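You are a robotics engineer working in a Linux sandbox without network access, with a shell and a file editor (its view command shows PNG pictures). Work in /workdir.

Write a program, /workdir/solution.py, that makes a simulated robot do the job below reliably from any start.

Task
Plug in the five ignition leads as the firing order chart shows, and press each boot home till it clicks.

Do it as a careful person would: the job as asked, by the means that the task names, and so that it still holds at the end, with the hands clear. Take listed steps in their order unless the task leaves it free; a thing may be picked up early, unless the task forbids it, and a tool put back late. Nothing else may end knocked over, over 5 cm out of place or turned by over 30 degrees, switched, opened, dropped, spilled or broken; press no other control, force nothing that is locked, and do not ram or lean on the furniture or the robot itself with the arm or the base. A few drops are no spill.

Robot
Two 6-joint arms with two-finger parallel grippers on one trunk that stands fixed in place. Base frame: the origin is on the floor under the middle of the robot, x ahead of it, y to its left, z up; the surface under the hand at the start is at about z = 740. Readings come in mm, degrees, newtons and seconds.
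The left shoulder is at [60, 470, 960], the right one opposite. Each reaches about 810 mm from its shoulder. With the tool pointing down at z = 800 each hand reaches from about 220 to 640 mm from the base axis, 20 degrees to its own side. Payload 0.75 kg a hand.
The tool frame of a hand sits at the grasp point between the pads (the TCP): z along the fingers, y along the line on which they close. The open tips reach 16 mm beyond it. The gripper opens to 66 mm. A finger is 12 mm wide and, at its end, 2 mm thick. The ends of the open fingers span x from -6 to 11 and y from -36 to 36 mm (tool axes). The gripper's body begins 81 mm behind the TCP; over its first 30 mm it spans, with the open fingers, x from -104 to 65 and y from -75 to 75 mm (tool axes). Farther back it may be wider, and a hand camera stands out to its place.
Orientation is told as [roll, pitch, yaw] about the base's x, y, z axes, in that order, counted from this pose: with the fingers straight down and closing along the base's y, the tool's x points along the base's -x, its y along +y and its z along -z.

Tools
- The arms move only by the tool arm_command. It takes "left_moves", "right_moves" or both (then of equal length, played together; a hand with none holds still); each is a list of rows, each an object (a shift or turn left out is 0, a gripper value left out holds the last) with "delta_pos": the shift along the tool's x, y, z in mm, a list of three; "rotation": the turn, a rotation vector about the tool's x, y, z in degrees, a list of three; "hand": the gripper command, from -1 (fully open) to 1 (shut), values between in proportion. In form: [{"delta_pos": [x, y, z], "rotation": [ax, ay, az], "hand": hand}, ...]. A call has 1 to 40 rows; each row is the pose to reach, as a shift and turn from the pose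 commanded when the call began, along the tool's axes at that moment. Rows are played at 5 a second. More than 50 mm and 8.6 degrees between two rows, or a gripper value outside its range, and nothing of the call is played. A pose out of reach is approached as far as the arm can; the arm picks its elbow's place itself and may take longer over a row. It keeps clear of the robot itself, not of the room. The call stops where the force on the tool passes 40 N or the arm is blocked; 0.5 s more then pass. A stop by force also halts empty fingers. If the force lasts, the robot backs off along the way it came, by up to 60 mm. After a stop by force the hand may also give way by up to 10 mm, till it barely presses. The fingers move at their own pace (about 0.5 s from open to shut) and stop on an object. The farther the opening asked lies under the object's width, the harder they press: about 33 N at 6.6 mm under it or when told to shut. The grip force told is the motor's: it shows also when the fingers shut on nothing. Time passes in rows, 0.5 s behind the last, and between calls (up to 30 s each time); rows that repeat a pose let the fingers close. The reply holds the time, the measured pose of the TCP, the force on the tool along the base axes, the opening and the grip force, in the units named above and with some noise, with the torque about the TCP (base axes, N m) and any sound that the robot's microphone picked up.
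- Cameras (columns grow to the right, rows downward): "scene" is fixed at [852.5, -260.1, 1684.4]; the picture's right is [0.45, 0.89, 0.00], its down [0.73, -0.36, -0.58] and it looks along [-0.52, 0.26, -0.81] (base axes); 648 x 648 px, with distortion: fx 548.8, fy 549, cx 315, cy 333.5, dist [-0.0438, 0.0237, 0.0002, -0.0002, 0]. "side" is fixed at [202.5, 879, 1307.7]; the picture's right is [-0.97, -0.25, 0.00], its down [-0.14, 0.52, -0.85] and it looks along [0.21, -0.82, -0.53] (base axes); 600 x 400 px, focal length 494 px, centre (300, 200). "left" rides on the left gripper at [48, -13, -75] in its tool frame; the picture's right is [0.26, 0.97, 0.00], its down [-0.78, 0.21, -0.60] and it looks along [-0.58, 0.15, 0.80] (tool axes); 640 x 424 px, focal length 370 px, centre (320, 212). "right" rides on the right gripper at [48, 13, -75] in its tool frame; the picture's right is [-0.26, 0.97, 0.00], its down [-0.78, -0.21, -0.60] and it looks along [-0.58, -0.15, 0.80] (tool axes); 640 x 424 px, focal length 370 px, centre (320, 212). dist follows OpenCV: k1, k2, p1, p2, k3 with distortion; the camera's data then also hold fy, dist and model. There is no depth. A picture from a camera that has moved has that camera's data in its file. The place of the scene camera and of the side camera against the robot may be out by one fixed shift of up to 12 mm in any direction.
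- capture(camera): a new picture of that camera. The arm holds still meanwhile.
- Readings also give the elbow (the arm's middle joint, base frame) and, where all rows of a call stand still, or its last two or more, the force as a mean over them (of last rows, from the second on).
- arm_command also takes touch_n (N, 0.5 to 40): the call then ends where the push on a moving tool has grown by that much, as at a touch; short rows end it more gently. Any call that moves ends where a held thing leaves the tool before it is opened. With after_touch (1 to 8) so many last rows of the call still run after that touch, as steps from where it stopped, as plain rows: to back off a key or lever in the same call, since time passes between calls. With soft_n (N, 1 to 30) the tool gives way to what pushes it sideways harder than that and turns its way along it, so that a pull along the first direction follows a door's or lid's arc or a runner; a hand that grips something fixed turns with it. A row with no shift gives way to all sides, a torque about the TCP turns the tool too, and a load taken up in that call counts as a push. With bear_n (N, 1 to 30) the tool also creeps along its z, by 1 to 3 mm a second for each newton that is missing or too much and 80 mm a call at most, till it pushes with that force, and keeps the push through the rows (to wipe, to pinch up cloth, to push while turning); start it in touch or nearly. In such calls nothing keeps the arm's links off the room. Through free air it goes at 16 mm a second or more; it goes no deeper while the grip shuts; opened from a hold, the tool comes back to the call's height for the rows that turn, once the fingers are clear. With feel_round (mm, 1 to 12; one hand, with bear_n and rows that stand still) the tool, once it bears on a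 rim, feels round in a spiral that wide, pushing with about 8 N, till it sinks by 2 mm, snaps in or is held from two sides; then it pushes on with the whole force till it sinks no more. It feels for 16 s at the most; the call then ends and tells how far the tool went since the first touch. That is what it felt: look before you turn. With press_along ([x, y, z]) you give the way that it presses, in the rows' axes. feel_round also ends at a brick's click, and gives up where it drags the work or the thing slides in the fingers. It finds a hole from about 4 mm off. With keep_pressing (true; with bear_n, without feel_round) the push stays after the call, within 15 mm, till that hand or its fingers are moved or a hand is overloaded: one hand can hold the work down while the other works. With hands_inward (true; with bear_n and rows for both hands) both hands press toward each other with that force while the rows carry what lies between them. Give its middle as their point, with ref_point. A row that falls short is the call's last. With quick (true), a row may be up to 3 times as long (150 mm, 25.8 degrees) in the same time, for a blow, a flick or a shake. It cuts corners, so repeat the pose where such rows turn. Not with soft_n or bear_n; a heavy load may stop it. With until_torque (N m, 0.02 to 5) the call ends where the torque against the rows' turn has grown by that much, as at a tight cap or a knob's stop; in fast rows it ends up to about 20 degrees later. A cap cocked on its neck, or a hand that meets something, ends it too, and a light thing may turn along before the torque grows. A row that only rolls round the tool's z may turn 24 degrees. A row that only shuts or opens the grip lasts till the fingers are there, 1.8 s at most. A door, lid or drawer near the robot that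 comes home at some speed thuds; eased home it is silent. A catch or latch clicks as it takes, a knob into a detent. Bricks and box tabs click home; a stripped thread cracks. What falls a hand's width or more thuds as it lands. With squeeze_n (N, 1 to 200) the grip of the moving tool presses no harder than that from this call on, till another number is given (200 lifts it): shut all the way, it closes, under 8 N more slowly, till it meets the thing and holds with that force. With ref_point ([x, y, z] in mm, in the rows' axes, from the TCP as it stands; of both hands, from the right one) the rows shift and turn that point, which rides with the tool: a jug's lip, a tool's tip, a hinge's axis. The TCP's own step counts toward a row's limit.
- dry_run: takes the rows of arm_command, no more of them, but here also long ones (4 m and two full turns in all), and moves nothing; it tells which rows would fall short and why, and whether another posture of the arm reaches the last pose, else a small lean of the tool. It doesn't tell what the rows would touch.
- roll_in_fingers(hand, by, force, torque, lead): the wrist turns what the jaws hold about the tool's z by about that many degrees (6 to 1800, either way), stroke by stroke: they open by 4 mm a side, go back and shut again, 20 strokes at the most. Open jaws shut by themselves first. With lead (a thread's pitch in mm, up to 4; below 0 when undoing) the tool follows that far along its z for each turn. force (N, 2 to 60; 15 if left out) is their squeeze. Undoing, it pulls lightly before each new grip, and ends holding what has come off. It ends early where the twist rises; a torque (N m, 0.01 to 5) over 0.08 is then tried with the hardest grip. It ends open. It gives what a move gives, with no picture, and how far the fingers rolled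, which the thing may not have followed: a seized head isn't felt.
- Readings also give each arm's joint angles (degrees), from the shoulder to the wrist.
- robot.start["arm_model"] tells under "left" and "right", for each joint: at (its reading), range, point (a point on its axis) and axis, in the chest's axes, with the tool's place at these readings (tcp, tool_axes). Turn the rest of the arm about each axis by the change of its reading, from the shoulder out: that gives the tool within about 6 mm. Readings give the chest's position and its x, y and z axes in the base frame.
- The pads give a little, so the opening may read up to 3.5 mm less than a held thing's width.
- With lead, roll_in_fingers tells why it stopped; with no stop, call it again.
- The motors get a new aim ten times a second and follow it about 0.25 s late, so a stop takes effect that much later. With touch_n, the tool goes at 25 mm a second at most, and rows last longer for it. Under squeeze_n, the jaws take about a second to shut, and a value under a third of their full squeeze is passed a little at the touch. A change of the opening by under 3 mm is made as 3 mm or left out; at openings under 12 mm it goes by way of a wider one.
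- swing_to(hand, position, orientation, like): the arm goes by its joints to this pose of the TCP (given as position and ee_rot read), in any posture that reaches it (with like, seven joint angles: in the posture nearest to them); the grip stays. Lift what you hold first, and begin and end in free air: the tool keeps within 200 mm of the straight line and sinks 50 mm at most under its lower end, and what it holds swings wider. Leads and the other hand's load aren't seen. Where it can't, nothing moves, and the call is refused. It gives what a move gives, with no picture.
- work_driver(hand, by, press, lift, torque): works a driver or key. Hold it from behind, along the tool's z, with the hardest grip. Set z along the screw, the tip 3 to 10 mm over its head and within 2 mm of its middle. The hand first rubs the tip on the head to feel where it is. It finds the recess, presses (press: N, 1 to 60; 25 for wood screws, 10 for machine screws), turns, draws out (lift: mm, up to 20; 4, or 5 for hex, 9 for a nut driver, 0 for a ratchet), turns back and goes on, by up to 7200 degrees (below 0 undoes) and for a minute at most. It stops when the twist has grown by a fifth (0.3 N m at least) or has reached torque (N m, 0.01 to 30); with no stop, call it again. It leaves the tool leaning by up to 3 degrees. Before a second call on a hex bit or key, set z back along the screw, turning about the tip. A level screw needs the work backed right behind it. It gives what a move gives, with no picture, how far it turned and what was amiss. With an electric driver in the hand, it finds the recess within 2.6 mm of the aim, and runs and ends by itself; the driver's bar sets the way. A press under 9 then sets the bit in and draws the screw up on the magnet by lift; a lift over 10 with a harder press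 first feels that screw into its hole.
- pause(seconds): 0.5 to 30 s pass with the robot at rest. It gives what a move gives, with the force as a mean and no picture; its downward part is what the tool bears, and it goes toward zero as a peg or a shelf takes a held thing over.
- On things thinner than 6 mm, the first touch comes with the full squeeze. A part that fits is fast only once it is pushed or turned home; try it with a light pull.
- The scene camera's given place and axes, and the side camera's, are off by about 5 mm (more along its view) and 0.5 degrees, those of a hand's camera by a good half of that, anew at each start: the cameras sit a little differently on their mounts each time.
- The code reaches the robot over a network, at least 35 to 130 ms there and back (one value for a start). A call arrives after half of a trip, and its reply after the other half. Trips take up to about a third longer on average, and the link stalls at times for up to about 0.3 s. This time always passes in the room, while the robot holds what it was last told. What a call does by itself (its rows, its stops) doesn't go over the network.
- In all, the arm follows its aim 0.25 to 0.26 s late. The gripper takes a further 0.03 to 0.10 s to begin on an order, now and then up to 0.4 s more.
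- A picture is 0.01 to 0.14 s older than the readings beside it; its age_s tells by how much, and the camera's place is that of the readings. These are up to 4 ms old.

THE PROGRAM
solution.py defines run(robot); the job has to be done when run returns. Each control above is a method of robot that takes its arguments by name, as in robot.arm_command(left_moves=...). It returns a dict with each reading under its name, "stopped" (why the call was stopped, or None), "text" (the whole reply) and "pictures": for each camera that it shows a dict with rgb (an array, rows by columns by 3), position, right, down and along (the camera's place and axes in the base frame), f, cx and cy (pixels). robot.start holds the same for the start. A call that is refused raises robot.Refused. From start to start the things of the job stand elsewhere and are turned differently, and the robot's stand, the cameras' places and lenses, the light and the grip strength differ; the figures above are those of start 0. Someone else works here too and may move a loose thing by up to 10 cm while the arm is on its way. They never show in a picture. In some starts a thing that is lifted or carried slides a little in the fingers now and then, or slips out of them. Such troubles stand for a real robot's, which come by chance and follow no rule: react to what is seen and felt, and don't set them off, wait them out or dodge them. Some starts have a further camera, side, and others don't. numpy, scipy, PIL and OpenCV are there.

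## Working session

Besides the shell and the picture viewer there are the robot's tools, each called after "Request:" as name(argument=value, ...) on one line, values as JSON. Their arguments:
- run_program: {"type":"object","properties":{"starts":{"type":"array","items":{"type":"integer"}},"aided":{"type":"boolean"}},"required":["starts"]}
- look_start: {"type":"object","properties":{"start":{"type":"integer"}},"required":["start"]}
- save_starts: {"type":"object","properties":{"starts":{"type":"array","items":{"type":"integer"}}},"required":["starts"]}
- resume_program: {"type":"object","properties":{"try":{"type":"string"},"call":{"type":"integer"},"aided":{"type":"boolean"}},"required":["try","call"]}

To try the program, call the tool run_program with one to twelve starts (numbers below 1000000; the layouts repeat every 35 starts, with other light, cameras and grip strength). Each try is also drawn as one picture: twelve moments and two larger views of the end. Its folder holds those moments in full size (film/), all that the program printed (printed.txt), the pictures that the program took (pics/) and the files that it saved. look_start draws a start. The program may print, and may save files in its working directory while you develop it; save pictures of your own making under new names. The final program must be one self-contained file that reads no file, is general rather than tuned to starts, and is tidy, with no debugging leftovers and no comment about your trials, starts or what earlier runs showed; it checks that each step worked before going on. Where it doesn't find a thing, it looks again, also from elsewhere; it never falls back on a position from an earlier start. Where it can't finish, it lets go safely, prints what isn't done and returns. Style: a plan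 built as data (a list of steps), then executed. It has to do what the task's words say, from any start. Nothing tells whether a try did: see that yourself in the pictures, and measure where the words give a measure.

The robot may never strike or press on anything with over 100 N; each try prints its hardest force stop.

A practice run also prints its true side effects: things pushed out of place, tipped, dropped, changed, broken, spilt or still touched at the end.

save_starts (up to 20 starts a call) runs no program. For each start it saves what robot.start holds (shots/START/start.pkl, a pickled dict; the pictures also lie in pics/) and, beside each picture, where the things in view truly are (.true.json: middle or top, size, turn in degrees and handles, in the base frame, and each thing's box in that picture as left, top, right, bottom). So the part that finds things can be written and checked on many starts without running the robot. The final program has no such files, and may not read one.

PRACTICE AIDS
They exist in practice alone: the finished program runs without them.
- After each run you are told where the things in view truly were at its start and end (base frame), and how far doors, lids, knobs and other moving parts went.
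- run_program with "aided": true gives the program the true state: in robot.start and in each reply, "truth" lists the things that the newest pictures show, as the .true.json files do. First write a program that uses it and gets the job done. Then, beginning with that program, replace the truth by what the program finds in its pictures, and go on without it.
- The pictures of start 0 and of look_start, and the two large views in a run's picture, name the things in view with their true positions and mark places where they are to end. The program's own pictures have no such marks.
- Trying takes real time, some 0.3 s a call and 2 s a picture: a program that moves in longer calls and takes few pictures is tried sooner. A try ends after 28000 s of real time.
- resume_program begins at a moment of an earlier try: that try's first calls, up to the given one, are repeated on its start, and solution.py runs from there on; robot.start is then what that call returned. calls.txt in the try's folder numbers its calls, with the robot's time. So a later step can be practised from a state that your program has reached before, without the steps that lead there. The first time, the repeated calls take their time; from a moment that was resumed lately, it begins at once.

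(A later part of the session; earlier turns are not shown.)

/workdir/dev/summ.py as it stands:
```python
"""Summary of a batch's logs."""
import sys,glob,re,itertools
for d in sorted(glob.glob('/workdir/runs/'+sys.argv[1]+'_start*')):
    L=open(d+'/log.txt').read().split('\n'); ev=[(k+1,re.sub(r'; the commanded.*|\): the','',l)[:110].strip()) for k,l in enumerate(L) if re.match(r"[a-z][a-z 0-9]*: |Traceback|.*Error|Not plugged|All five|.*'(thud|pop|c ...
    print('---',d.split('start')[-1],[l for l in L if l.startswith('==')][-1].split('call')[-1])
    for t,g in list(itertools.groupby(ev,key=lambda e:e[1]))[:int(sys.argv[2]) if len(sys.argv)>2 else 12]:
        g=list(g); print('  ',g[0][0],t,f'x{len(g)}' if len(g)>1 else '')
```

Request:
run_program(starts=[50,51,43,55,45,37,39,44,46,47,48,49])

```text
start 50: the program ran to its end; ended at 2047 s after 983 calls; force stops 3, the hardest at 41 N; side effects: none; picture: runs/036_start50/film.png
truly, at the start (base frame, mm): red ignition lead middle [523.0, 265.0, 746.0]; red short boot middle [459.0, 364.0, 749.0], turned -139.0 degrees; red long boot middle [408.0, 338.0, 749.0], turned -117.0 degrees; red ignition lead middle [477.0, 202.0, 756.0]; red short boot middle [394.0, 211.0, 748.0], turned 53.0 degrees; red long boot middle [352.0, 176.0, 749.0], turned 57.0 degrees; red ignition lead middle [534.0, -265.0, 762.0]; red short boot middle [414.0, -254.0, 749.0], turned -96.0 degrees; red long boot middle [399.0, -276.0, 751.0], turned -83.0 degrees; red ignition lead middle [491.0, -342.0, 744.0]; red short boot middle [367.0, -379.0, 748.0], turned 115.0 degrees; red long boot middle [387.0, -427.0, 749.0], turned 114.0 degrees; black ignition lead middle [352.0, -67.0, 744.0];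 black short boot middle [367.0, 90.0, 748.0], turned -5.0 degrees; black short boot middle [338.0, -223.0, 748.0], turned 174.0 degrees
truly, at the end (base frame, mm): red ignition lead middle [531.0, -98.0, 928.0]; red short boot middle [474.0, -16.0, 843.0], turned -172.0 degrees; red long boot middle [558.0, -177.0, 811.0], turned -61.0 degrees; red ignition lead middle [461.0, 226.0, 752.0]; red short boot middle [420.0, 305.0, 750.0], turned -151.0 degrees; red long boot middle [374.0, 282.0, 751.0], turned -86.0 degrees; red ignition lead middle [509.0, -39.0, 916.0]; red short boot middle [474.0, 36.0, 843.0], turned 13.0 degrees; red long boot middle [427.0, -48.0, 782.0], turned 54.0 degrees; red ignition lead middle [504.0, -198.0, 853.0]; red short boot middle [397.0, -147.0, 758.0], turned -176.0 degrees; red long boot middle [558.0, -93.0, 819.0], turned 99.0 degrees; black ignition lead middle [452.0, -63.0, 931.0]; black short boot middle [448.0, 10.0, 843.0], turned -18.0 degrees; black short boot middle [448.0, -140.0, 863.0], turned 45.0 degrees

start 51: the program ran to its end; ended at 1021 s after 573 calls; force stops 0; side effects: none; picture: runs/036_start51/film.png
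truly, at the start (base frame, mm): red ignition lead middle [368.0, 333.0, 747.0]; red short boot middle [281.0, 428.0, 748.0], turned 46.0 degrees; red long boot middle [235.0, 378.0, 749.0], turned 53.0 degrees; red ignition lead middle [361.0, 310.0, 749.0]; red short boot middle [249.0, 259.0, 748.0], turned -79.0 degrees; red long boot middle [259.0, 229.0, 753.0], turned -18.0 degrees; red ignition lead middle [457.0, -245.0, 744.0]; red short boot middle [332.0, -223.0, 748.0], turned 92.0 degrees; red long boot middle [322.0, -276.0, 749.0], turned 92.0 degrees; red ignition lead middle [476.0, -497.0, 744.0]; red short boot middle [370.0, -427.0, 748.0], turned 68.0 degrees; red long boot middle [340.0, -471.0, 749.0], turned 68.0 degrees; black ignition lead middle [236.0, -35.0, 744.0]; black short boot middle [266.0, 119.0, 748.0], turned -11.0 degrees; black short boot middle [206.0, -189.0, 748.0], turned 169.0 degrees; firing order chart middle [678.0, -31.0, 873.0], turned -92.0 degrees
truly, at the end (base frame, mm): red ignition lead middle [442.0, -38.0, 946.0]; red short boot middle [374.0, 34.0, 843.0], turned 21.0 degrees; red long boot middle [458.0, -127.0, 811.0], turned 124.0 degrees; red ignition lead middle [378.0, 136.0, 925.0]; red short boot middle [322.0, 86.0, 843.0], turned -103.0 degrees; red long boot middle [458.0, 127.0, 811.0], turned 133.0 degrees; red ignition lead middle [427.0, 23.0, 953.0]; red short boot middle [374.0, 86.0, 843.0], turned 52.0 degrees; red long boot middle [458.0, -43.0, 812.0], turned 97.0 degrees; red ignition lead middle [391.0, 70.0, 942.0]; red short boot middle [322.0, 34.0, 843.0], turned 68.0 degrees; red long boot middle [458.0, 43.0, 811.0], turned -77.0 degrees; black ignition lead middle [349.0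, -12.0, 931.0]; black short boot middle [348.0, 60.0, 843.0], turned -26.0 degrees; black short boot middle [348.0, -90.0, 863.0], turned 43.0 degrees

start 43: the program ran to its end; ended at 903 s after 507 calls; force stops 0; side effects: none; picture: runs/036_start43/film.png
truly, at the start (base frame, mm): red ignition lead middle [455.0, 410.0, 746.0]; red short boot middle [367.0, 501.0, 748.0], turned 54.0 degrees; red long boot middle [328.0, 466.0, 749.0], turned 48.0 degrees; red ignition lead middle [444.0, 334.0, 745.0]; red short boot middle [318.0, 338.0, 748.0], turned 100.0 degrees; red long boot middle [315.0, 285.0, 749.0], turned 99.0 degrees; red ignition lead middle [462.0, -158.0, 747.0]; red short boot middle [331.0, -162.0, 748.0], turned 118.0 degrees; red long boot middle [347.0, -213.0, 749.0], turned 120.0 degrees; red ignition lead middle [375.0, -397.0, 744.0]; red short boot middle [275.0, -319.0, 748.0], turned 64.0 degrees; red long boot middle [242.0, -361.0, 749.0], turned 63.0 degrees; black ignition lead middle [223.0, 2.0, 744.0]; black short boot middle [201.0, 157.0, 748.0], turned 8.0 degrees; black short boot middle [245.0, -154.0, 748.0], turned -172.0 degrees; firing order chart middle [664.0, -43.0, 873.0], turned -88.0 degrees
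truly, at the end (base frame, mm): red ignition lead middle [399.0, 86.0, 952.0]; red short boot middle [322.0, 84.0, 843.0], turned -126.0 degrees; red long boot middle [458.0, 93.0, 811.0], turned 105.0 degrees; red ignition lead middle [437.0, 6.0, 949.0]; red short boot middle [374.0, 84.0, 843.0], turned 30.0 degrees; red long boot middle [458.0, -77.0, 811.0], turned 48.0 degrees; red ignition lead middle [409.0, 170.0, 948.0]; red short boot middle [322.0, 136.0, 843.0], turned -153.0 degrees; red long boot middle [458.0, 178.0, 811.0], turned 127.0 degrees; red ignition lead middle [428.0, 72.0, 953.0]; red short boot middle [374.0, 136.0, 843.0], turned 53.0 degrees; red long boot middle [458.0, 7.0, 811.0], turned 97.0 degrees; black ignition lead middle [352.0, 36.0, 931.0]; black short boot middle [348.0, 110.0, 843.0], turned -43.0 degrees; black short boot middle [348.0, -40.0, 863.0], turned 37.0 degrees

start 55: the program ran to its end; ended at 1083 s after 593 calls; force stops 0; side effects: none; picture: runs/036_start55/film.png
truly, at the start (base frame, mm): red ignition lead middle [465.0, 444.0, 744.0]; red short boot middle [338.0, 436.0, 748.0], turned 105.0 degrees; red long boot middle [340.0, 383.0, 749.0], turned 105.0 degrees; red ignition lead middle [349.0, 299.0, 744.0]; red short boot middle [250.0, 373.0, 748.0], turned 60.0 degrees; red long boot middle [213.0, 334.0, 749.0], turned 60.0 degrees; red ignition lead middle [447.0, -185.0, 745.0]; red short boot middle [322.0, -159.0, 748.0], turned 91.0 degrees; red long boot middle [312.0, -217.0, 750.0], turned 82.0 degrees; red ignition lead middle [371.0, -256.0, 746.0]; red short boot middle [251.0, -294.0, 748.0], turned 120.0 degrees; red long boot middle [266.0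, -345.0, 749.0], turned 119.0 degrees; black ignition lead middle [239.0, -45.0, 744.0]; black short boot middle [262.0, 110.0, 748.0], turned -8.0 degrees; black short boot middle [216.0, -201.0, 748.0], turned 171.0 degrees; firing order chart middle [614.0, 75.0, 873.0], turned -91.0 degrees
truly, at the end (base frame, mm): red ignition lead middle [394.0, 97.0, 943.0]; red short boot middle [322.0, 84.0, 843.0], turned -61.0 degrees; red long boot middle [458.0, 93.0, 811.0], turned -75.0 degrees; red ignition lead middle [434.0, 11.0, 949.0]; red short boot middle [374.0, 84.0, 843.0], turned 30.0 degrees; red long boot middle [458.0, -78.0, 811.0], turned 70.0 degrees; red ignition lead middle [433.0, 71.0, 952.0]; red short boot middle [374.0, 136.0, 843.0], turned 41.0 degrees; red long boot middle [458.0, 7.0, 811.0], turned 97.0 degrees; red ignition lead middle [399.0, 174.0, 952.0]; red short boot middle [322.0, 136.0, 843.0], turned 60.0 degrees; red long boot middle [458.0, 178.0, 811.0], turned 127.0 degrees; black ignition lead middle [357.0, 39.0, 930.0]; black short boot middle [348.0, 110.0, 843.0], turned 45.0 degrees; black short boot middle [348.0, -40.0, 863.0], turned 44.0 degrees

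start 45: the program ran to its end; ended at 1086 s after 579 calls; force stops 0; side effects: none; picture: runs/036_start45/film.png
truly, at the start (base frame, mm): red ignition lead middle [367.0, 418.0, 744.0]; red short boot middle [242.0, 399.0, 748.0], turned 110.0 degrees; red long boot middle [248.0, 346.0, 749.0], turned 110.0 degrees; red ignition lead middle [467.0, 224.0, 744.0]; red short boot middle [346.0, 259.0, 748.0], turned 85.0 degrees; red long boot middle [330.0, 208.0, 749.0], turned 85.0 degrees; red ignition lead middle [463.0, -395.0, 746.0]; red short boot middle [360.0, -325.0, 748.0], turned 67.0 degrees; red long boot middle [337.0, -347.0, 749.0], turned 55.0 degrees; red ignition lead middle [442.0, -465.0, 744.0]; red short boot middle [327.0, -415.0, 748.0], turned 78.0 degrees; red long boot middle [304.0, -458.0, 749.0], turned 77.0 degrees; black ignition lead middle [202.0, 63.0, 744.0]; black short boot middle [206.0, 220.0, 748.0], turned -1.0 degrees; black short boot middle [199.0, -94.0, 748.0], turned 179.0 degrees; firing order chart middle [664.0, -64.0, 873.0], turned -94.0 degrees
truly, at the end (base frame, mm): red ignition lead middle [439.0, -90.0, 947.0]; red short boot middle [374.0, -16.0, 843.0], turned 8.0 degrees; red long boot middle [458.0, -178.0, 811.0], turned 130.0 degrees; red ignition lead middle [382.0, 52.0, 948.0]; red short boot middle [322.0, 36.0, 843.0], turned -171.0 degrees; red long boot middle [458.0, 78.0, 811.0], turned -46.0 degrees; red ignition lead middle [424.0, -28.0, 952.0]; red short boot middle [374.0, 36.0, 843.0], turned 87.0 degrees; red long boot middle [458.0, -92.0, 811.0], turned 90.0 degrees; red ignition lead middle [392.0, 17.0, 946.0]; red short boot middle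 [322.0, -16.0, 843.0], turned 75.0 degrees; red long boot middle [458.0, -8.0, 811.0], turned -102.0 degrees; black ignition lead middle [350.0, -62.0, 931.0]; black short boot middle [348.0, 10.0, 843.0], turned -32.0 degrees; black short boot middle [348.0, -140.0, 863.0], turned 92.0 degrees

start 37: the program ran to its end; ended at 870 s after 542 calls; force stops 0; side effects: none; picture: runs/036_start37/film.png
truly, at the start (base frame, mm): red ignition lead middle [531.0, 412.0, 744.0]; red short boot middle [404.0, 417.0, 748.0], turned 99.0 degrees; red long boot middle [401.0, 364.0, 749.0], turned 99.0 degrees; red ignition lead middle [504.0, 182.0, 748.0]; red short boot middle [404.0, 256.0, 748.0], turned 62.0 degrees; red long boot middle [369.0, 216.0, 749.0], turned 62.0 degrees; red ignition lead middle [568.0, -313.0, 744.0]; red short boot middle [443.0, -307.0, 748.0], turned 103.0 degrees; red long boot middle [443.0, -360.0, 749.0], turned 102.0 degrees; red ignition lead middle [476.0, -422.0, 744.0]; red short boot middle [356.0, -383.0, 748.0], turned 84.0 degrees; red long boot middle [338.0, -433.0, 749.0], turned 83.0 degrees; black ignition lead middle [296.0, -149.0, 744.0]; black short boot middle [304.0, 8.0, 748.0], turned -3.0 degrees; black short boot middle [287.0, -306.0, 748.0], turned 177.0 degrees; firing order chart middle [745.0, -170.0, 873.0], turned -88.0 degrees
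truly, at the end (base frame, mm): red ignition lead middle [486.0, 72.0, 940.0]; red short boot middle [422.0, 36.0, 843.0], turned -145.0 degrees; red long boot middle [558.0, 78.0, 811.0], turned -38.0 degrees; red ignition lead middle [489.0, -2.0, 944.0]; red short boot middle [422.0, -16.0, 843.0], turned -119.0 degrees; red long boot middle [558.0, -7.0, 812.0], turned -37.0 degrees; red ignition lead middle [530.0, -97.0, 949.0]; red short boot middle [474.0, -16.0, 843.0], turned 62.0 degrees; red long boot middle [558.0, -177.0, 811.0], turned 75.0 degrees; red ignition lead middle [526.0, -32.0, 953.0]; red short boot middle [475.0, 35.0, 844.0], turned 63.0 degrees; red long boot middle [558.0, -92.0, 811.0], turned 82.0 degrees; black ignition lead middle [452.0, -63.0, 931.0]; black short boot middle [448.0, 10.0, 843.0], turned 1.0 degrees; black short boot middle [448.0, -140.0, 863.0], turned 45.0 degrees

start 39: the program ran to its end; ended at 784 s after 436 calls; force stops 0; side effects: none; picture: runs/036_start39/film.png
truly, at the start (base frame, mm): red ignition lead middle [486.0, 435.0, 744.0]; red short boot middle [365.0, 475.0, 748.0], turned 83.0 degrees; red long boot middle [348.0, 424.0, 749.0], turned 83.0 degrees; red ignition lead middle [387.0, 384.0, 746.0]; red short boot middle [259.0, 383.0, 748.0], turned 105.0 degrees; red long boot middle [261.0, 330.0, 749.0], turned 104.0 degrees; red ignition lead middle [508.0, -235.0, 744.0]; red short boot middle [388.0, -196.0, 748.0], turned 83.0 degrees; red long boot middle [370.0, -246.0, 749.0], turned 83.0 degrees; red ignition lead middle [428.0, -317.0, 744.0]; red short boot middle [303.0, -338.0, 748.0], turned 111.0 degrees; red long boot middle [311.0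, -391.0, 749.0], turned 111.0 degrees; black ignition lead middle [281.0, -74.0, 744.0]; black short boot middle [304.0, 81.0, 748.0], turned -8.0 degrees; black short boot middle [259.0, -230.0, 748.0], turned 171.0 degrees; firing order chart middle [696.0, 106.0, 873.0], turned -92.0 degrees
truly, at the end (base frame, mm): red ignition lead middle [438.0, 94.0, 945.0]; red short boot middle [372.0, 84.0, 843.0], turned -118.0 degrees; red long boot middle [508.0, 93.0, 811.0], turned -75.0 degrees; red ignition lead middle [479.0, -3.0, 950.0]; red short boot middle [424.0, 84.0, 843.0], turned 30.0 degrees; red long boot middle [508.0, -78.0, 811.0], turned 34.0 degrees; red ignition lead middle [475.0, 72.0, 952.0]; red short boot middle [424.0, 136.0, 843.0], turned 115.0 degrees; red long boot middle [508.0, 7.0, 811.0], turned 90.0 degrees; red ignition lead middle [449.0, 174.0, 952.0]; red short boot middle [372.0, 136.0, 843.0], turned 45.0 degrees; red long boot middle [508.0, 178.0, 811.0], turned 147.0 degrees; black ignition lead middle [403.0, 38.0, 931.0]; black short boot middle [398.0, 110.0, 843.0], turned 19.0 degrees; black short boot middle [398.0, -40.0, 863.0], turned 46.0 degrees

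start 44: the program ran to its end; ended at 919 s after 528 calls; force stops 0; side effects: none; picture: runs/036_start44/film.png
truly, at the start (base frame, mm): red ignition lead middle [472.0, 302.0, 746.0]; red short boot middle [373.0, 386.0, 748.0], turned 60.0 degrees; red long boot middle [342.0, 340.0, 749.0], turned 53.0 degrees; red ignition lead middle [479.0, 221.0, 746.0]; red short boot middle [352.0, 224.0, 748.0], turned 100.0 degrees; red long boot middle [351.0, 172.0, 749.0], turned 100.0 degrees; red ignition lead middle [568.0, -278.0, 744.0]; red short boot middle [438.0, -283.0, 748.0], turned 120.0 degrees; red long boot middle [453.0, -334.0, 749.0], turned 119.0 degrees; red ignition lead middle [518.0, -399.0, 744.0]; red short boot middle [394.0, -428.0, 748.0], turned 115.0 degrees; red long boot middle [406.0, -480.0, 749.0], turned 114.0 degrees; black ignition lead middle [317.0, -40.0, 744.0]; black short boot middle [275.0, 111.0, 748.0], turned 15.0 degrees; black short boot middle [359.0, -191.0, 748.0], turned -165.0 degrees; firing order chart middle [756.0, -48.0, 873.0], turned -91.0 degrees
truly, at the end (base frame, mm): red ignition lead middle [537.0, -97.0, 926.0]; red short boot middle [474.0, -16.0, 843.0], turned -174.0 degrees; red long boot middle [558.0, -177.0, 811.0], turned -59.0 degrees; red ignition lead middle [537.0, -29.0, 951.0]; red short boot middle [474.0, 36.0, 843.0], turned 0.0 degrees; red long boot middle [558.0, -93.0, 811.0], turned 67.0 degrees; red ignition lead middle [510.0, 71.0, 950.0]; red short boot middle [422.0, 36.0, 843.0], turned 137.0 degrees; red long boot middle [558.0, 78.0, 812.0], turned 141.0 degrees; red ignition lead middle [493.0, 15.0, 946.0]; red short boot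 middle [422.0, -16.0, 843.0], turned 61.0 degrees; red long boot middle [558.0, -7.0, 811.0], turned -87.0 degrees; black ignition lead middle [453.0, -63.0, 931.0]; black short boot middle [448.0, 10.0, 843.0], turned 0.0 degrees; black short boot middle [448.0, -140.0, 863.0], turned 45.0 degrees

start 46: the program ran to its end; ended at 740 s after 438 calls; force stops 0; side effects: none; picture: runs/036_start46/film.png
truly, at the start (base frame, mm): red ignition lead middle [571.0, 401.0, 744.0]; red short boot middle [446.0, 382.0, 748.0], turned 110.0 degrees; red long boot middle [453.0, 329.0, 749.0], turned 110.0 degrees; red ignition lead middle [444.0, 232.0, 744.0]; red short boot middle [318.0, 246.0, 748.0], turned 95.0 degrees; red long boot middle [312.0, 193.0, 749.0], turned 95.0 degrees; red ignition lead middle [524.0, -386.0, 744.0]; red short boot middle [427.0, -305.0, 748.0], turned 61.0 degrees; red long boot middle [392.0, -345.0, 749.0], turned 61.0 degrees; red ignition lead middle [495.0, -481.0, 744.0]; red short boot middle [382.0, -425.0, 748.0], turned 75.0 degrees; red long boot middle [357.0, -473.0, 749.0], turned 75.0 degrees; black ignition lead middle [281.0, -88.0, 744.0]; black short boot middle [274.0, 69.0, 748.0], turned 3.0 degrees; black short boot middle [288.0, -245.0, 748.0], turned -177.0 degrees; firing order chart middle [731.0, -124.0, 873.0], turned -84.0 degrees
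truly, at the end (base frame, mm): red ignition lead middle [486.0, 72.0, 940.0]; red short boot middle [422.0, 36.0, 843.0], turned -144.0 degrees; red long boot middle [558.0, 78.0, 811.0], turned -37.0 degrees; red ignition lead middle [486.0, 0.0, 943.0]; red short boot middle [422.0, -16.0, 843.0], turned -129.0 degrees; red long boot middle [558.0, -7.0, 811.0], turned -53.0 degrees; red ignition lead middle [524.0, -31.0, 953.0]; red short boot middle [474.0, 36.0, 843.0], turned 64.0 degrees; red long boot middle [558.0, -93.0, 811.0], turned 83.0 degrees; red ignition lead middle [526.0, -94.0, 950.0]; red short boot middle [474.0, -16.0, 843.0], turned 84.0 degrees; red long boot middle [558.0, -178.0, 811.0], turned 75.0 degrees; black ignition lead middle [451.0, -61.0, 931.0]; black short boot middle [448.0, 10.0, 843.0], turned 0.0 degrees; black short boot middle [448.0, -140.0, 863.0], turned 64.0 degrees

start 47: the program ran to its end; ended at 889 s after 515 calls; force stops 0; side effects: none; picture: runs/036_start47/film.png
truly, at the start (base frame, mm): red ignition lead middle [500.0, 350.0, 744.0]; red short boot middle [381.0, 307.0, 748.0], turned 122.0 degrees; red long boot middle [399.0, 256.0, 749.0], turned 121.0 degrees; red ignition lead middle [509.0, 177.0, 744.0]; red short boot middle [384.0, 199.0, 748.0], turned 91.0 degrees; red long boot middle [373.0, 147.0, 749.0], turned 91.0 degrees; red ignition lead middle [452.0, -310.0, 748.0]; red short boot middle [321.0, -316.0, 748.0], turned 119.0 degrees; red long boot middle [336.0, -368.0, 749.0], turned 119.0 degrees; red ignition lead middle [552.0, -627.0, 744.0]; red short boot middle [472.0, -530.0, 748.0], turned 51.0 degrees; red long boot middle [430.0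, -563.0, 749.0], turned 51.0 degrees; black ignition lead middle [294.0, -42.0, 744.0]; black short boot middle [301.0, 115.0, 748.0], turned -3.0 degrees; black short boot middle [286.0, -198.0, 748.0], turned 177.0 degrees
truly, at the end (base frame, mm): red ignition lead middle [536.0, -82.0, 950.0]; red short boot middle [474.0, -14.0, 843.0], turned -52.0 degrees; red long boot middle [558.0, -143.0, 811.0], turned 73.0 degrees; red ignition lead middle [543.0, -142.0, 944.0]; red short boot middle [474.0, -66.0, 843.0], turned -50.0 degrees; red long boot middle [558.0, -228.0, 811.0], turned 121.0 degrees; red ignition lead middle [513.0, -89.0, 939.0]; red short boot middle [421.0, -66.0, 843.0], turned 29.0 degrees; red long boot middle [558.0, -58.0, 811.0], turned 97.0 degrees; red ignition lead middle [494.0, 24.0, 951.0]; red short boot middle [422.0, -14.0, 843.0], turned 23.0 degrees; red long boot middle [558.0, 28.0, 812.0], turned -111.0 degrees; black ignition lead middle [447.0, -111.0, 931.0]; black short boot middle [448.0, -40.0, 843.0], turned -15.0 degrees; black short boot middle [448.0, -190.0, 863.0], turned 150.0 degrees

start 48: the program ran to its end; ended at 910 s after 541 calls; force stops 0; side effects: none; picture: runs/036_start48/film.png
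truly, at the start (base frame, mm): red ignition lead middle [424.0, 325.0, 744.0]; red short boot middle [298.0, 330.0, 748.0], turned 99.0 degrees; red long boot middle [294.0, 277.0, 749.0], turned 99.0 degrees; red ignition lead middle [496.0, 126.0, 748.0]; red short boot middle [389.0, 190.0, 748.0], turned 67.0 degrees; red long boot middle [358.0, 147.0, 749.0], turned 67.0 degrees; red ignition lead middle [501.0, -345.0, 744.0]; red short boot middle [377.0, -319.0, 748.0], turned 89.0 degrees; red long boot middle [365.0, -370.0, 749.0], turned 89.0 degrees; red ignition lead middle [458.0, -509.0, 744.0]; red short boot middle [364.0, -424.0, 748.0], turned 60.0 degrees; red long boot middle [327.0, -463.0, 749.0], turned 59.0 degrees; black ignition lead middle [295.0, -11.0, 744.0]; black short boot middle [277.0, 145.0, 748.0], turned 7.0 degrees; black short boot middle [313.0, -167.0, 748.0], turned -174.0 degrees; firing order chart middle [755.0, -49.0, 873.0], turned -84.0 degrees
truly, at the end (base frame, mm): red ignition lead middle [533.0, -83.0, 950.0]; red short boot middle [474.0, -14.0, 843.0], turned -53.0 degrees; red long boot middle [558.0, -142.0, 811.0], turned 75.0 degrees; red ignition lead middle [491.0, 7.0, 948.0]; red short boot middle [422.0, -14.0, 843.0], turned -167.0 degrees; red long boot middle [558.0, 28.0, 811.0], turned -45.0 degrees; red ignition lead middle [503.0, -81.0, 950.0]; red short boot middle [422.0, -66.0, 843.0], turned 80.0 degrees; red long boot middle [558.0, -58.0, 811.0], turned 97.0 degrees; red ignition lead middle [542.0, -142.0, 946.0]; red short boot middle [475.0, -66.0, 843.0], turned -53.0 degrees; red long boot middle [558.0, -227.0, 811.0], turned 74.0 degrees; black ignition lead middle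 [448.0, -111.0, 931.0]; black short boot middle [448.0, -40.0, 843.0], turned -18.0 degrees; black short boot middle [448.0, -190.0, 863.0], turned 82.0 degrees

start 49: the program ran to its end; ended at 840 s after 474 calls; force stops 0; side effects: none; picture: runs/036_start49/film.png
truly, at the start (base frame, mm): red ignition lead middle [479.0, 426.0, 744.0]; red short boot middle [355.0, 402.0, 748.0], turned 112.0 degrees; red long boot middle [364.0, 350.0, 749.0], turned 112.0 degrees; red ignition lead middle [407.0, 290.0, 744.0]; red short boot middle [292.0, 239.0, 748.0], turned 125.0 degrees; red long boot middle [312.0, 189.0, 749.0], turned 125.0 degrees; red ignition lead middle [480.0, -347.0, 746.0]; red short boot middle [362.0, -297.0, 748.0], turned 77.0 degrees; red long boot middle [342.0, -347.0, 749.0], turned 73.0 degrees; red ignition lead middle [483.0, -407.0, 746.0]; red short boot middle [359.0, -405.0, 748.0], turned 102.0 degrees; red long boot middle [353.0, -457.0, 749.0], turned 101.0 degrees; black ignition lead middle [270.0, -74.0, 744.0]; black short boot middle [296.0, 80.0, 748.0], turned -10.0 degrees; black short boot middle [244.0, -229.0, 748.0], turned 170.0 degrees; firing order chart middle [709.0, 18.0, 873.0], turned -84.0 degrees
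truly, at the end (base frame, mm): red ignition lead middle [438.0, 68.0, 942.0]; red short boot middle [372.0, 36.0, 843.0], turned -143.0 degrees; red long boot middle [508.0, 78.0, 811.0], turned -45.0 degrees; red ignition lead middle [438.0, -10.0, 946.0]; red short boot middle [372.0, -16.0, 843.0], turned -112.0 degrees; red long boot middle [508.0, -7.0, 811.0], turned -68.0 degrees; red ignition lead middle [473.0, -30.0, 953.0]; red short boot middle [424.0, 36.0, 843.0], turned 88.0 degrees; red long boot middle [508.0, -93.0, 811.0], turned 85.0 degrees; red ignition lead middle [480.0, -97.0, 950.0]; red short boot middle [424.0, -16.0, 843.0], turned 11.0 degrees; red long boot middle [508.0, -178.0, 811.0], turned 82.0 degrees; black ignition lead middle [402.0, -63.0, 931.0]; black short boot middle [398.0, 10.0, 843.0], turned -16.0 degrees; black short boot middle [398.0, -140.0, 863.0], turned 44.0 degrees
```

```bash
cd /workdir; ls; ls src dev; wc -l src/*; python3 dev/summ.py 036 | head -150
```

```text
dev
pics
runs
shots
solution.py
src
src_030
src_033
start0
v
dev:
__pycache__
ba0.py
bases.pk
bfit0.py
bfit1.py
bfit2.py
build.sh
comp.py
comp2.py
devsol.py
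dry.pk
dv.py
ed.py
edge0.py
eng.pkl
ex.py
final.py
fr.py
kin0.py
kin1.py
lag.py
lib.py
reach.py
reach2.py
reach3.py
rec.py
res0.pkl
res1.pkl
sc0.py
sol.py
sol030.py
state0.pk
strip.py
summ.py
sv.py
t1.py
t10.py
t11.py
t12.py
t13.py
t14.py
t15.py
t16.py
t17.py
t18.py
t19.py
t2.py
t20.py
t21.py
t22.py
t23.py
t3.py
t4.py
t5.py
t6.py
t7.py
t8.py
t9.py
tri0.py
util.py

src:
a_geom.py
b_shapes.py
c_view.py
d_arm.py
e_room.py
f_job.py
z_dev.py
  123 src/a_geom.py
  217 src/b_shapes.py
  345 src/c_view.py
  325 src/d_arm.py
  212 src/e_room.py
  668 src/f_job.py
    4 src/z_dev.py
 1894 total
--- 37  517 t=836 cpu=84Traceback (most recent call last):
  File "/workdir/dev/summ.py", line 7, in <module>
    g=list(g); print('  ',g[0][0],t,f'x{len(g)}' if len(g)>1 else '')
                          ~^^^
IndexError: list index out of range
```

```bash
cd /workdir; cp -r src src_036; cat dev/summ.py; cat dev/strip.py; cat src/a_geom.py src/b_shapes.py
```

```text
"""Summary of a batch's logs."""
import sys,glob,re,itertools
for d in sorted(glob.glob('/workdir/runs/'+sys.argv[1]+'_start*')):
    L=open(d+'/log.txt').read().split('\n'); ev=[(k+1,re.sub(r'; the commanded.*|\): the','',l)[:110].strip()) for k,l in enumerate(L) if re.match(r"[a-z][a-z 0-9]*: |Traceback|.*Error|Not plugged|All five|.*'(thud|pop|crack)",l)]
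    print('---',d.split('start')[-1],[l for l in L if l.startswith('==')][-1].split('call')[-1])
    for t,g in list(itertools.groupby(ev,key=lambda e:e[1]))[:int(sys.argv[2]) if len(sys.argv)>2 else 12]:
        g=list(g); print('  ',g[0][0],t,f'x{len(g)}' if len(g)>1 else '')
"""Build the final program: src without the development notes."""
import ast,glob,re
s=''.join(open(f).read().rstrip('\n')+'\n\n\n' for f in sorted(glob.glob('/workdir/src/[a-y]*.py')))
lines=s.split('\n'); kill=set()
for n in ast.walk(ast.parse(s)):
    if isinstance(n,ast.Expr) and isinstance(n.value,ast.Call) and getattr(n.value.func,'id','')=='note' or \
       isinstance(n,ast.Assign) and getattr(n.targets[0],'attr','')=='parts':
        kill|=set(range(n.lineno-1,n.end_lineno))
s=re.sub(r'\n{4,}','\n\n\n','\n'.join(l for k,l in enumerate(lines) if k not in kill)).rstrip('\n')+'\n'
compile(s,'x','exec'); open('/workdir/dev/final.py','w').write(s); print(len(s.split('\n')),'lines; longest',max(map(len,s.split('\n'))))
"""Plug in five ignition leads as the firing order chart shows.

All places are in the engine's frame (mm, degrees): the origin is on the table
under the distributor's centre tower, the axes are those of the robot's base.
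"""
from collections import Counter, namedtuple
from functools import cached_property, lru_cache
from itertools import permutations, product

import cv2
import numpy as np
from scipy import ndimage
from scipy.spatial import cKDTree
from scipy.spatial.transform import Rotation

# ------------------------------------------------------------------ geometry

X, Y, Z = np.eye(3)
DOWN = np.diag([-1.0, 1.0, -1.0])
TABLE_Z = 740.0


class Trouble(Exception):
    """A step did not work."""


def norm(v):
    return np.linalg.norm(v, axis=-1)


def unit(v):
    v = np.asarray(v, float)
    return v / np.maximum(norm(v), 1e-9)[..., None]


def ramp(x, low, high):
    return np.clip((x - low) / (high - low), 0, 1)


def turn(vector):
    return Rotation.from_rotvec(vector, degrees=True).as_matrix()


def turn_of(matrix):
    return Rotation.from_matrix(matrix).as_rotvec(degrees=True)


def pose(axes, place):
    result = np.eye(4)
    result[:3, :3], result[:3, 3] = axes, place
    return result


def inverse(T):
    return pose(T[:3, :3].T, -T[:3, :3].T @ T[:3, 3])


def apply(T, points):
    return np.asarray(points, float) @ T[:3, :3].T + T[:3, 3]


def shifted(T, shift):
    return pose(T[:3, :3], T[:3, 3] + shift)


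def nudge(x):
    """The pose given by a rotation vector and a shift."""
    return pose(turn(x[:3]), x[3:])


def gap(A, B):
    """The rotation vector and shift that lead from pose A to B, in A's axes."""
    step = inverse(A) @ B
    return np.r_[turn_of(step[:3, :3]), step[:3, 3]]


def squared_up(axes):
    u, _, v = np.linalg.svd(axes)
    return u @ v


def leaning(heading, lean):
    """Tool axes with the fingers leaning from straight down toward a heading."""
    return turn(Z * heading) @ turn(-Y * lean) @ DOWN


def heading_of(v):
    return np.degrees(np.arctan2(v[1], v[0]))


def facing(tool):
    """The heading of a hand."""
    return heading_of(np.cross(tool[:3, 1], Z))


def wrapped(angles):
    return (angles + 180) % 360 - 180


def angle_between(a, b):
    return np.degrees(np.arccos(np.clip(unit(a) @ unit(b), -1, 1)))


def blend(A, B, share):
    """The pose this share of the straight way from A to B."""
    return A @ nudge(share * gap(A, B))


def sweep(stations, step, angle):
    """The steps along straight ways from station to station; each of them holds one pose for every arm."""
    for starts, goals in zip(stations, stations[1:]):
        gaps = np.array([gap(A, B) for A, B in zip(starts, goals)])
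        count = int(np.ceil(max(norm(gaps[:, :3]).max() / angle, norm(gaps[:, 3:]).max() / step, 1)))
        for k in range(1, count + 1):
            yield [A @ nudge(x * k / count) for A, x in zip(starts, gaps)]


def slopes(function, x, step=0.01):
    """A function's value and Jacobian."""
    value = function(x)
    return value, np.array([(function(x + step * e) - value) / step for e in np.eye(len(x))]).T


# -------------------------------------------------------------------- shapes

def circle(centre, axis, radius, spacing=2.5):
    """Points and tangents of a circle."""
    u = unit(np.cross(axis, [0.3, 0.5, 0.8]))
    v = np.cross(axis, u)
    t = np.linspace(0, 2 * np.pi, int(np.clip(6.3 * radius / spacing, 12, 60)), endpoint=False)[:, None]
    return centre + radius * (np.cos(t) * u + np.sin(t) * v), np.cos(t) * v - np.sin(t) * u


def segment(a, b, count):
    t = (np.arange(count)[:, None] + 0.5) / count
    return a + t * (b - a), np.tile(unit(b - a), (count, 1))


def joined(parts):
    return tuple(np.concatenate(column) for column in zip(*parts))


def rectangle(centre, u, v, count):
    corners = np.array(centre) + [u + v, v - u, -u - v, u - v]
    return joined(segment(corners[k - 1], corners[k], count) for k in range(4))


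class Cone(namedtuple("Cone", "origin axis r0 h0 r1 h1")):
    """A cut cone or cylinder, with radius r0 at height h0 along its axis and r1 at h1."""

    def flanks(self, eye, count):
        """Points and tangents of the two outline edges that are seen from eye."""
        height = (eye - self.origin) @ self.axis
        out = eye - self.origin - height * self.axis
        u = unit(out)
        v = np.cross(self.axis, u)
        cos = np.clip((self.r0 + self.taper * (height - self.h0)) / max(norm(out), 1e-6), -1, 1)
        ends = [[self.origin + h * self.axis + r * (cos * u + side * np.sqrt(1 - cos ** 2) * v)
                 for r, h in ((self.r0, self.h0), (self.r1, self.h1))] for side in (1, -1)]
        return joined([segment(*ends[0], count), segment(*ends[1][::-1], count)])

    @property
    def taper(self):
        return (self.r1 - self.r0) / (self.h1 - self.h0)

    def hides(self, points, ways):
        """Which of the rays that start at points run through this cone."""
        p = points - self.origin
        h, dh = p @ self.axis, ways @ self.axis
        dh = np.where(np.abs(dh) < 1e-6, 1e-6, dh)
        ta, tb = (self.h0 + 0.1 - h) / dh, (self.h1 - 0.1 - h) / dh
        first, last = np.maximum(np.minimum(ta, tb), 0.5), np.maximum(ta, tb)
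        r, dr = self.r0 - 0.25 + self.taper * (h - self.h0), self.taper * dh
        a = 1 - dh ** 2 - dr ** 2
        b = (p * ways).sum(1) - h * dh - r * dr
        c = (p * p).sum(1) - h ** 2 - r ** 2
        nearest = np.clip(-b / np.where(np.abs(a) < 1e-9, 1e-9, a), first, last)
        return (first < last) & (np.min([(a * t + 2 * b) * t + c for t in (first, last, nearest)], axis=0) < 0)

    def distance(self, points):
        p = points - self.origin
        h = p @ self.axis
        inside = np.clip(h, self.h0, self.h1)
        out = norm(p - h[:, None] * self.axis) - self.r0 - self.taper * (inside - self.h0)
        return np.hypot(np.maximum(out, 0), h - inside)


class Box(namedtuple("Box", "low high")):
    def hides(self, points, ways):
        ways = np.where(np.abs(ways) < 1e-6, 1e-6, ways)
        ta, tb = (np.add(self.low, 0.2) - points) / ways, (np.subtract(self.high, 0.2) - points) / ways
        return np.maximum(np.minimum(ta, tb).max(1), 0.5) < np.maximum(ta, tb).min(1)

    def distance(self, points):
        return norm(points - np.clip(points, self.low, self.high))


def turned(origin, axis, *profile):
    """The cones of a turned part, from its (radius, height) pairs."""
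    return [Cone(np.array(origin, float), axis, *a, *b) for a, b in zip(profile, profile[1:]) if b[1] > a[1]]


def hidden(points, eye, solids):
    ways = unit(eye - points)
    return np.any([solid.hides(points, ways) for solid in solids], axis=0)


# ---------------------------------------------------------------- the engine

WELLS = {n: np.array([109.6, 67.4 - 85 * (n - 1), 75]) for n in (1, 2, 3, 4)}
FIRING_ORDER = (1, 3, 4, 2)
# As on the chart, the towers follow the firing order clockwise from the yellow one.
TOWERS = {n: turn(-90 * k * Z) @ [-26.15, 26.15, 95.2] for k, n in enumerate(FIRING_ORDER)}
SOCKETS = {**{f"well {n}": place for n, place in WELLS.items()},
           **{f"tower {n}": place for n, place in TOWERS.items()},
           "centre tower": np.array([0, 0, 95.2]), "coil": np.array([0, -150.1, 115.2])}
PLATE = Box((-63.9, -255.6, -5), (164.9, 134.4, 7.3))


class Engine:
    """The engine's solids and the edges that show in pictures."""

    def __init__(self):
        coil = SOCKETS["coil"] * [1, 1, 0]
        self.outlined = (turned((0, 0, 0), Z, (49.9, 34.2), (49.9, 48.3), (51.9, 48.3), (49.2, 75))
                         + turned(coil, Z, (26.9, 7), (26.9, 84.1), (10.4, 96.4))
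                         + turned((-0.6, 0, 32.9), Y, (18.5, 69.6), (18.5, 82.5))
                         + turned((139.1, 0, 62.4), Y, (12.6, -222), (12.6, 102))
                         + turned((0, 102.3, 62.4), X, (12.6, 80), (12.6, 139))
                         + turned((0, -222.3, 62.4), X, (12.6, 80), (12.6, 139)))
        self.solids = (turned((0, 0, 0), Z, (25, 7), (25, 34.2))
                       + turned((79.9, 0, 62.4), Y, (12.6, -222), (12.6, 102))
                       + [Box((80, -222, 0), (139, 102, 75)), Box((67.5, -231, 0), (151.5, 111, 63)), PLATE])
        edges = [circle(Z * h, Z, r) for r, h in ((49.2, 75), (51.9, 48.3), (49.9, 34.2))]
        edges += [circle(coil + Z * h, Z, 26.9, 5) for h in (28.3, 48.2, 84.1)]
        edges += [circle(np.array([-0.6, y, 32.9]), Y, 18.5, 6) for y in (69.6, 82.5)]
        edges.append(rectangle((50.5, -60.6, 7.3), 114.4 * X, 195 * Y, 30))
        mouths = []
        for name, top in SOCKETS.items():
            if name.startswith("well"):
                mouths.append(circle(top, Z, 6.4))
                edges += [circle(top, Z, 16.3, 5), rectangle(top + [-11.8, -31, 0], 12.3 * X, 10.2 * Y, 4),
                          rectangle((67.3, top[1], 47.8), 11.1 * Z, 11.2 * Y, 4)]
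            else:
                r, foot = 10 if name == "tower 1" else 9.5, top[2] - (18.8 if name == "coil" else 20.2)
                mouths.append(circle(top, Z, 3.7))
                edges += [circle(top * [1, 1, 0] + Z * h, Z, r, 4) for h in (foot, top[2] - 2.3)]
                side, chamfer = turned(top * [1, 1, 0], Z, (r, foot), (r, top[2] - 2.3), (r - 2.3, top[2]))
                self.outlined.append(side)
                self.solids.append(chamfer)
        self.solids += self.outlined
        self.mouths, self.edges = joined(mouths), joined(edges)

    def outline(self, eye):
        """Points and tangents of the edges seen from eye, and which of them are dark inside."""
        flanks = [cone.flanks(eye, int(np.clip((cone.h1 - cone.h0) / 4.5, 3, 24))) for cone in self.outlined]
        points, tangents = joined([self.mouths, self.edges] + flanks)
        seen = ~hidden(points, eye, self.solids)
        return points[seen], tangents[seen], (np.arange(len(points)) < len(self.mouths[0]))[seen]

    @cached_property
    def distances(self):
        grid = np.moveaxis(np.mgrid[-120:220:4, -320:200:4, 0:184:4], 0, -1)
        bulk = self.solids + [Box((67.5, -235, 0), (151.5, 115, 75))]
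        return np.min([solid.distance(grid.reshape(-1, 3).astype(np.float32)) for solid in bulk],
                      axis=0).reshape(grid.shape[:3])

    def distance(self, points):
        return ndimage.map_coordinates(self.distances, (points - [-120, -320, 0]).T / 4, order=1, mode="nearest")


ENGINE = Engine()


# ----------------------------------------------------------------- the boots

class Boot(namedtuple("Boot", "radius body pin_radius pin colour pin_colour")):
    """A kind of boot. Its frame sits where the body meets the pin, with z toward the tip."""

    TAPER, NECK, CABLE = 10, 4.25, 3.1

    @property
    def tip(self):
        return Z * self.pin

    @property
    def tail(self):
        return -Z * (self.body + self.TAPER)

    @property
    def cones(self):
        chamfer = self.pin_radius / 3
        return turned((0, 0, 0), Z, (self.NECK, self.tail[2]), (self.radius, -self.body), (self.radius, 0),
                      (self.pin_radius, 0), (self.pin_radius, self.pin - chamfer), (self.pin_radius - chamfer, self.pin))

    def outline(self, eye):
        """Points and tangents of the edges seen from eye, all in the boot's frame."""
        cones = self.cones
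        rims = []
        for r, h in ((self.NECK, self.tail[2]), (self.radius, 0), (cones[-1].r0, cones[-1].h0), (cones[-1].r1, self.pin)):
            points, tangents = circle(Z * h, Z, r, 1.2)
            near, slant = (points - Z * h) @ eye > 0, unit(eye - Z * h)[2]
            # A rim seen edge-on counts once, and the chamfer shows only against the background.
            keep = near == (eye[2] < self.pin) if h == cones[-1].h0 else near | (abs(slant) > 0.2)
            rims.append((points[keep], tangents[keep]))
        points, tangents = joined([cone.flanks(eye, int(cone.h1 - cone.h0)) for cone in cones] + rims)
        cable = Cone(self.tail, Z, self.CABLE, -20, self.CABLE, 0)
        seen = ~hidden(points, eye, cones + [cable])
        return points[seen], tangents[seen]


LONG = Boot(9.25, 22, 6.75, 40, "red", "black")
SHORT = Boot(8.25, 20, 3.6, 14, "red", "brass")
BLACK = Boot(8.25, 20, 3.6, 14, "black", "brass")


def boot_pose(place, way, up=Z):
    """The frame of a boot that points this way, with its y upward."""
    across = unit(np.cross(up, way) + 1e-6 * unit(np.cross(X + 0.1 * Y, way)))
    return pose(np.c_[across, np.cross(unit(way), across), unit(way)], place)


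def standing(place, heading=0):
    """The frame of a boot that points down, as taken by a hand with this heading."""
    return pose(turn(Z * heading) @ np.c_[-Y, -X, -Z], place)


def seated_solids(boot, socket):
    """A plugged boot and the stiff start of its cable."""
    return turned(SOCKETS[socket], Z, (boot.radius, 0), (boot.radius, boot.body), (boot.NECK, boot.body + boot.TAPER),
                  (1, boot.body + 35))


def cable_between(a, b, length):
    """Points along a stiff cable that leaves two boots, each given by its kind and its frame."""
    tails = np.array([apply(frame, boot.tail) for boot, frame in (a, b)])
    t = np.linspace(0, 1, 30)[:, None]
    curves = [(1 - t) ** 2 * ((1 + 2 * t) * tails[0] - 3 * t * reach * a[1][:3, 2])
              + t ** 2 * ((3 - 2 * t) * tails[1] - 3 * (1 - t) * reach * b[1][:3, 2]) for reach in range(20, 300, 20)]
    return min(curves, key=lambda curve: abs(norm(np.diff(curve, axis=0)).sum() - length))
```

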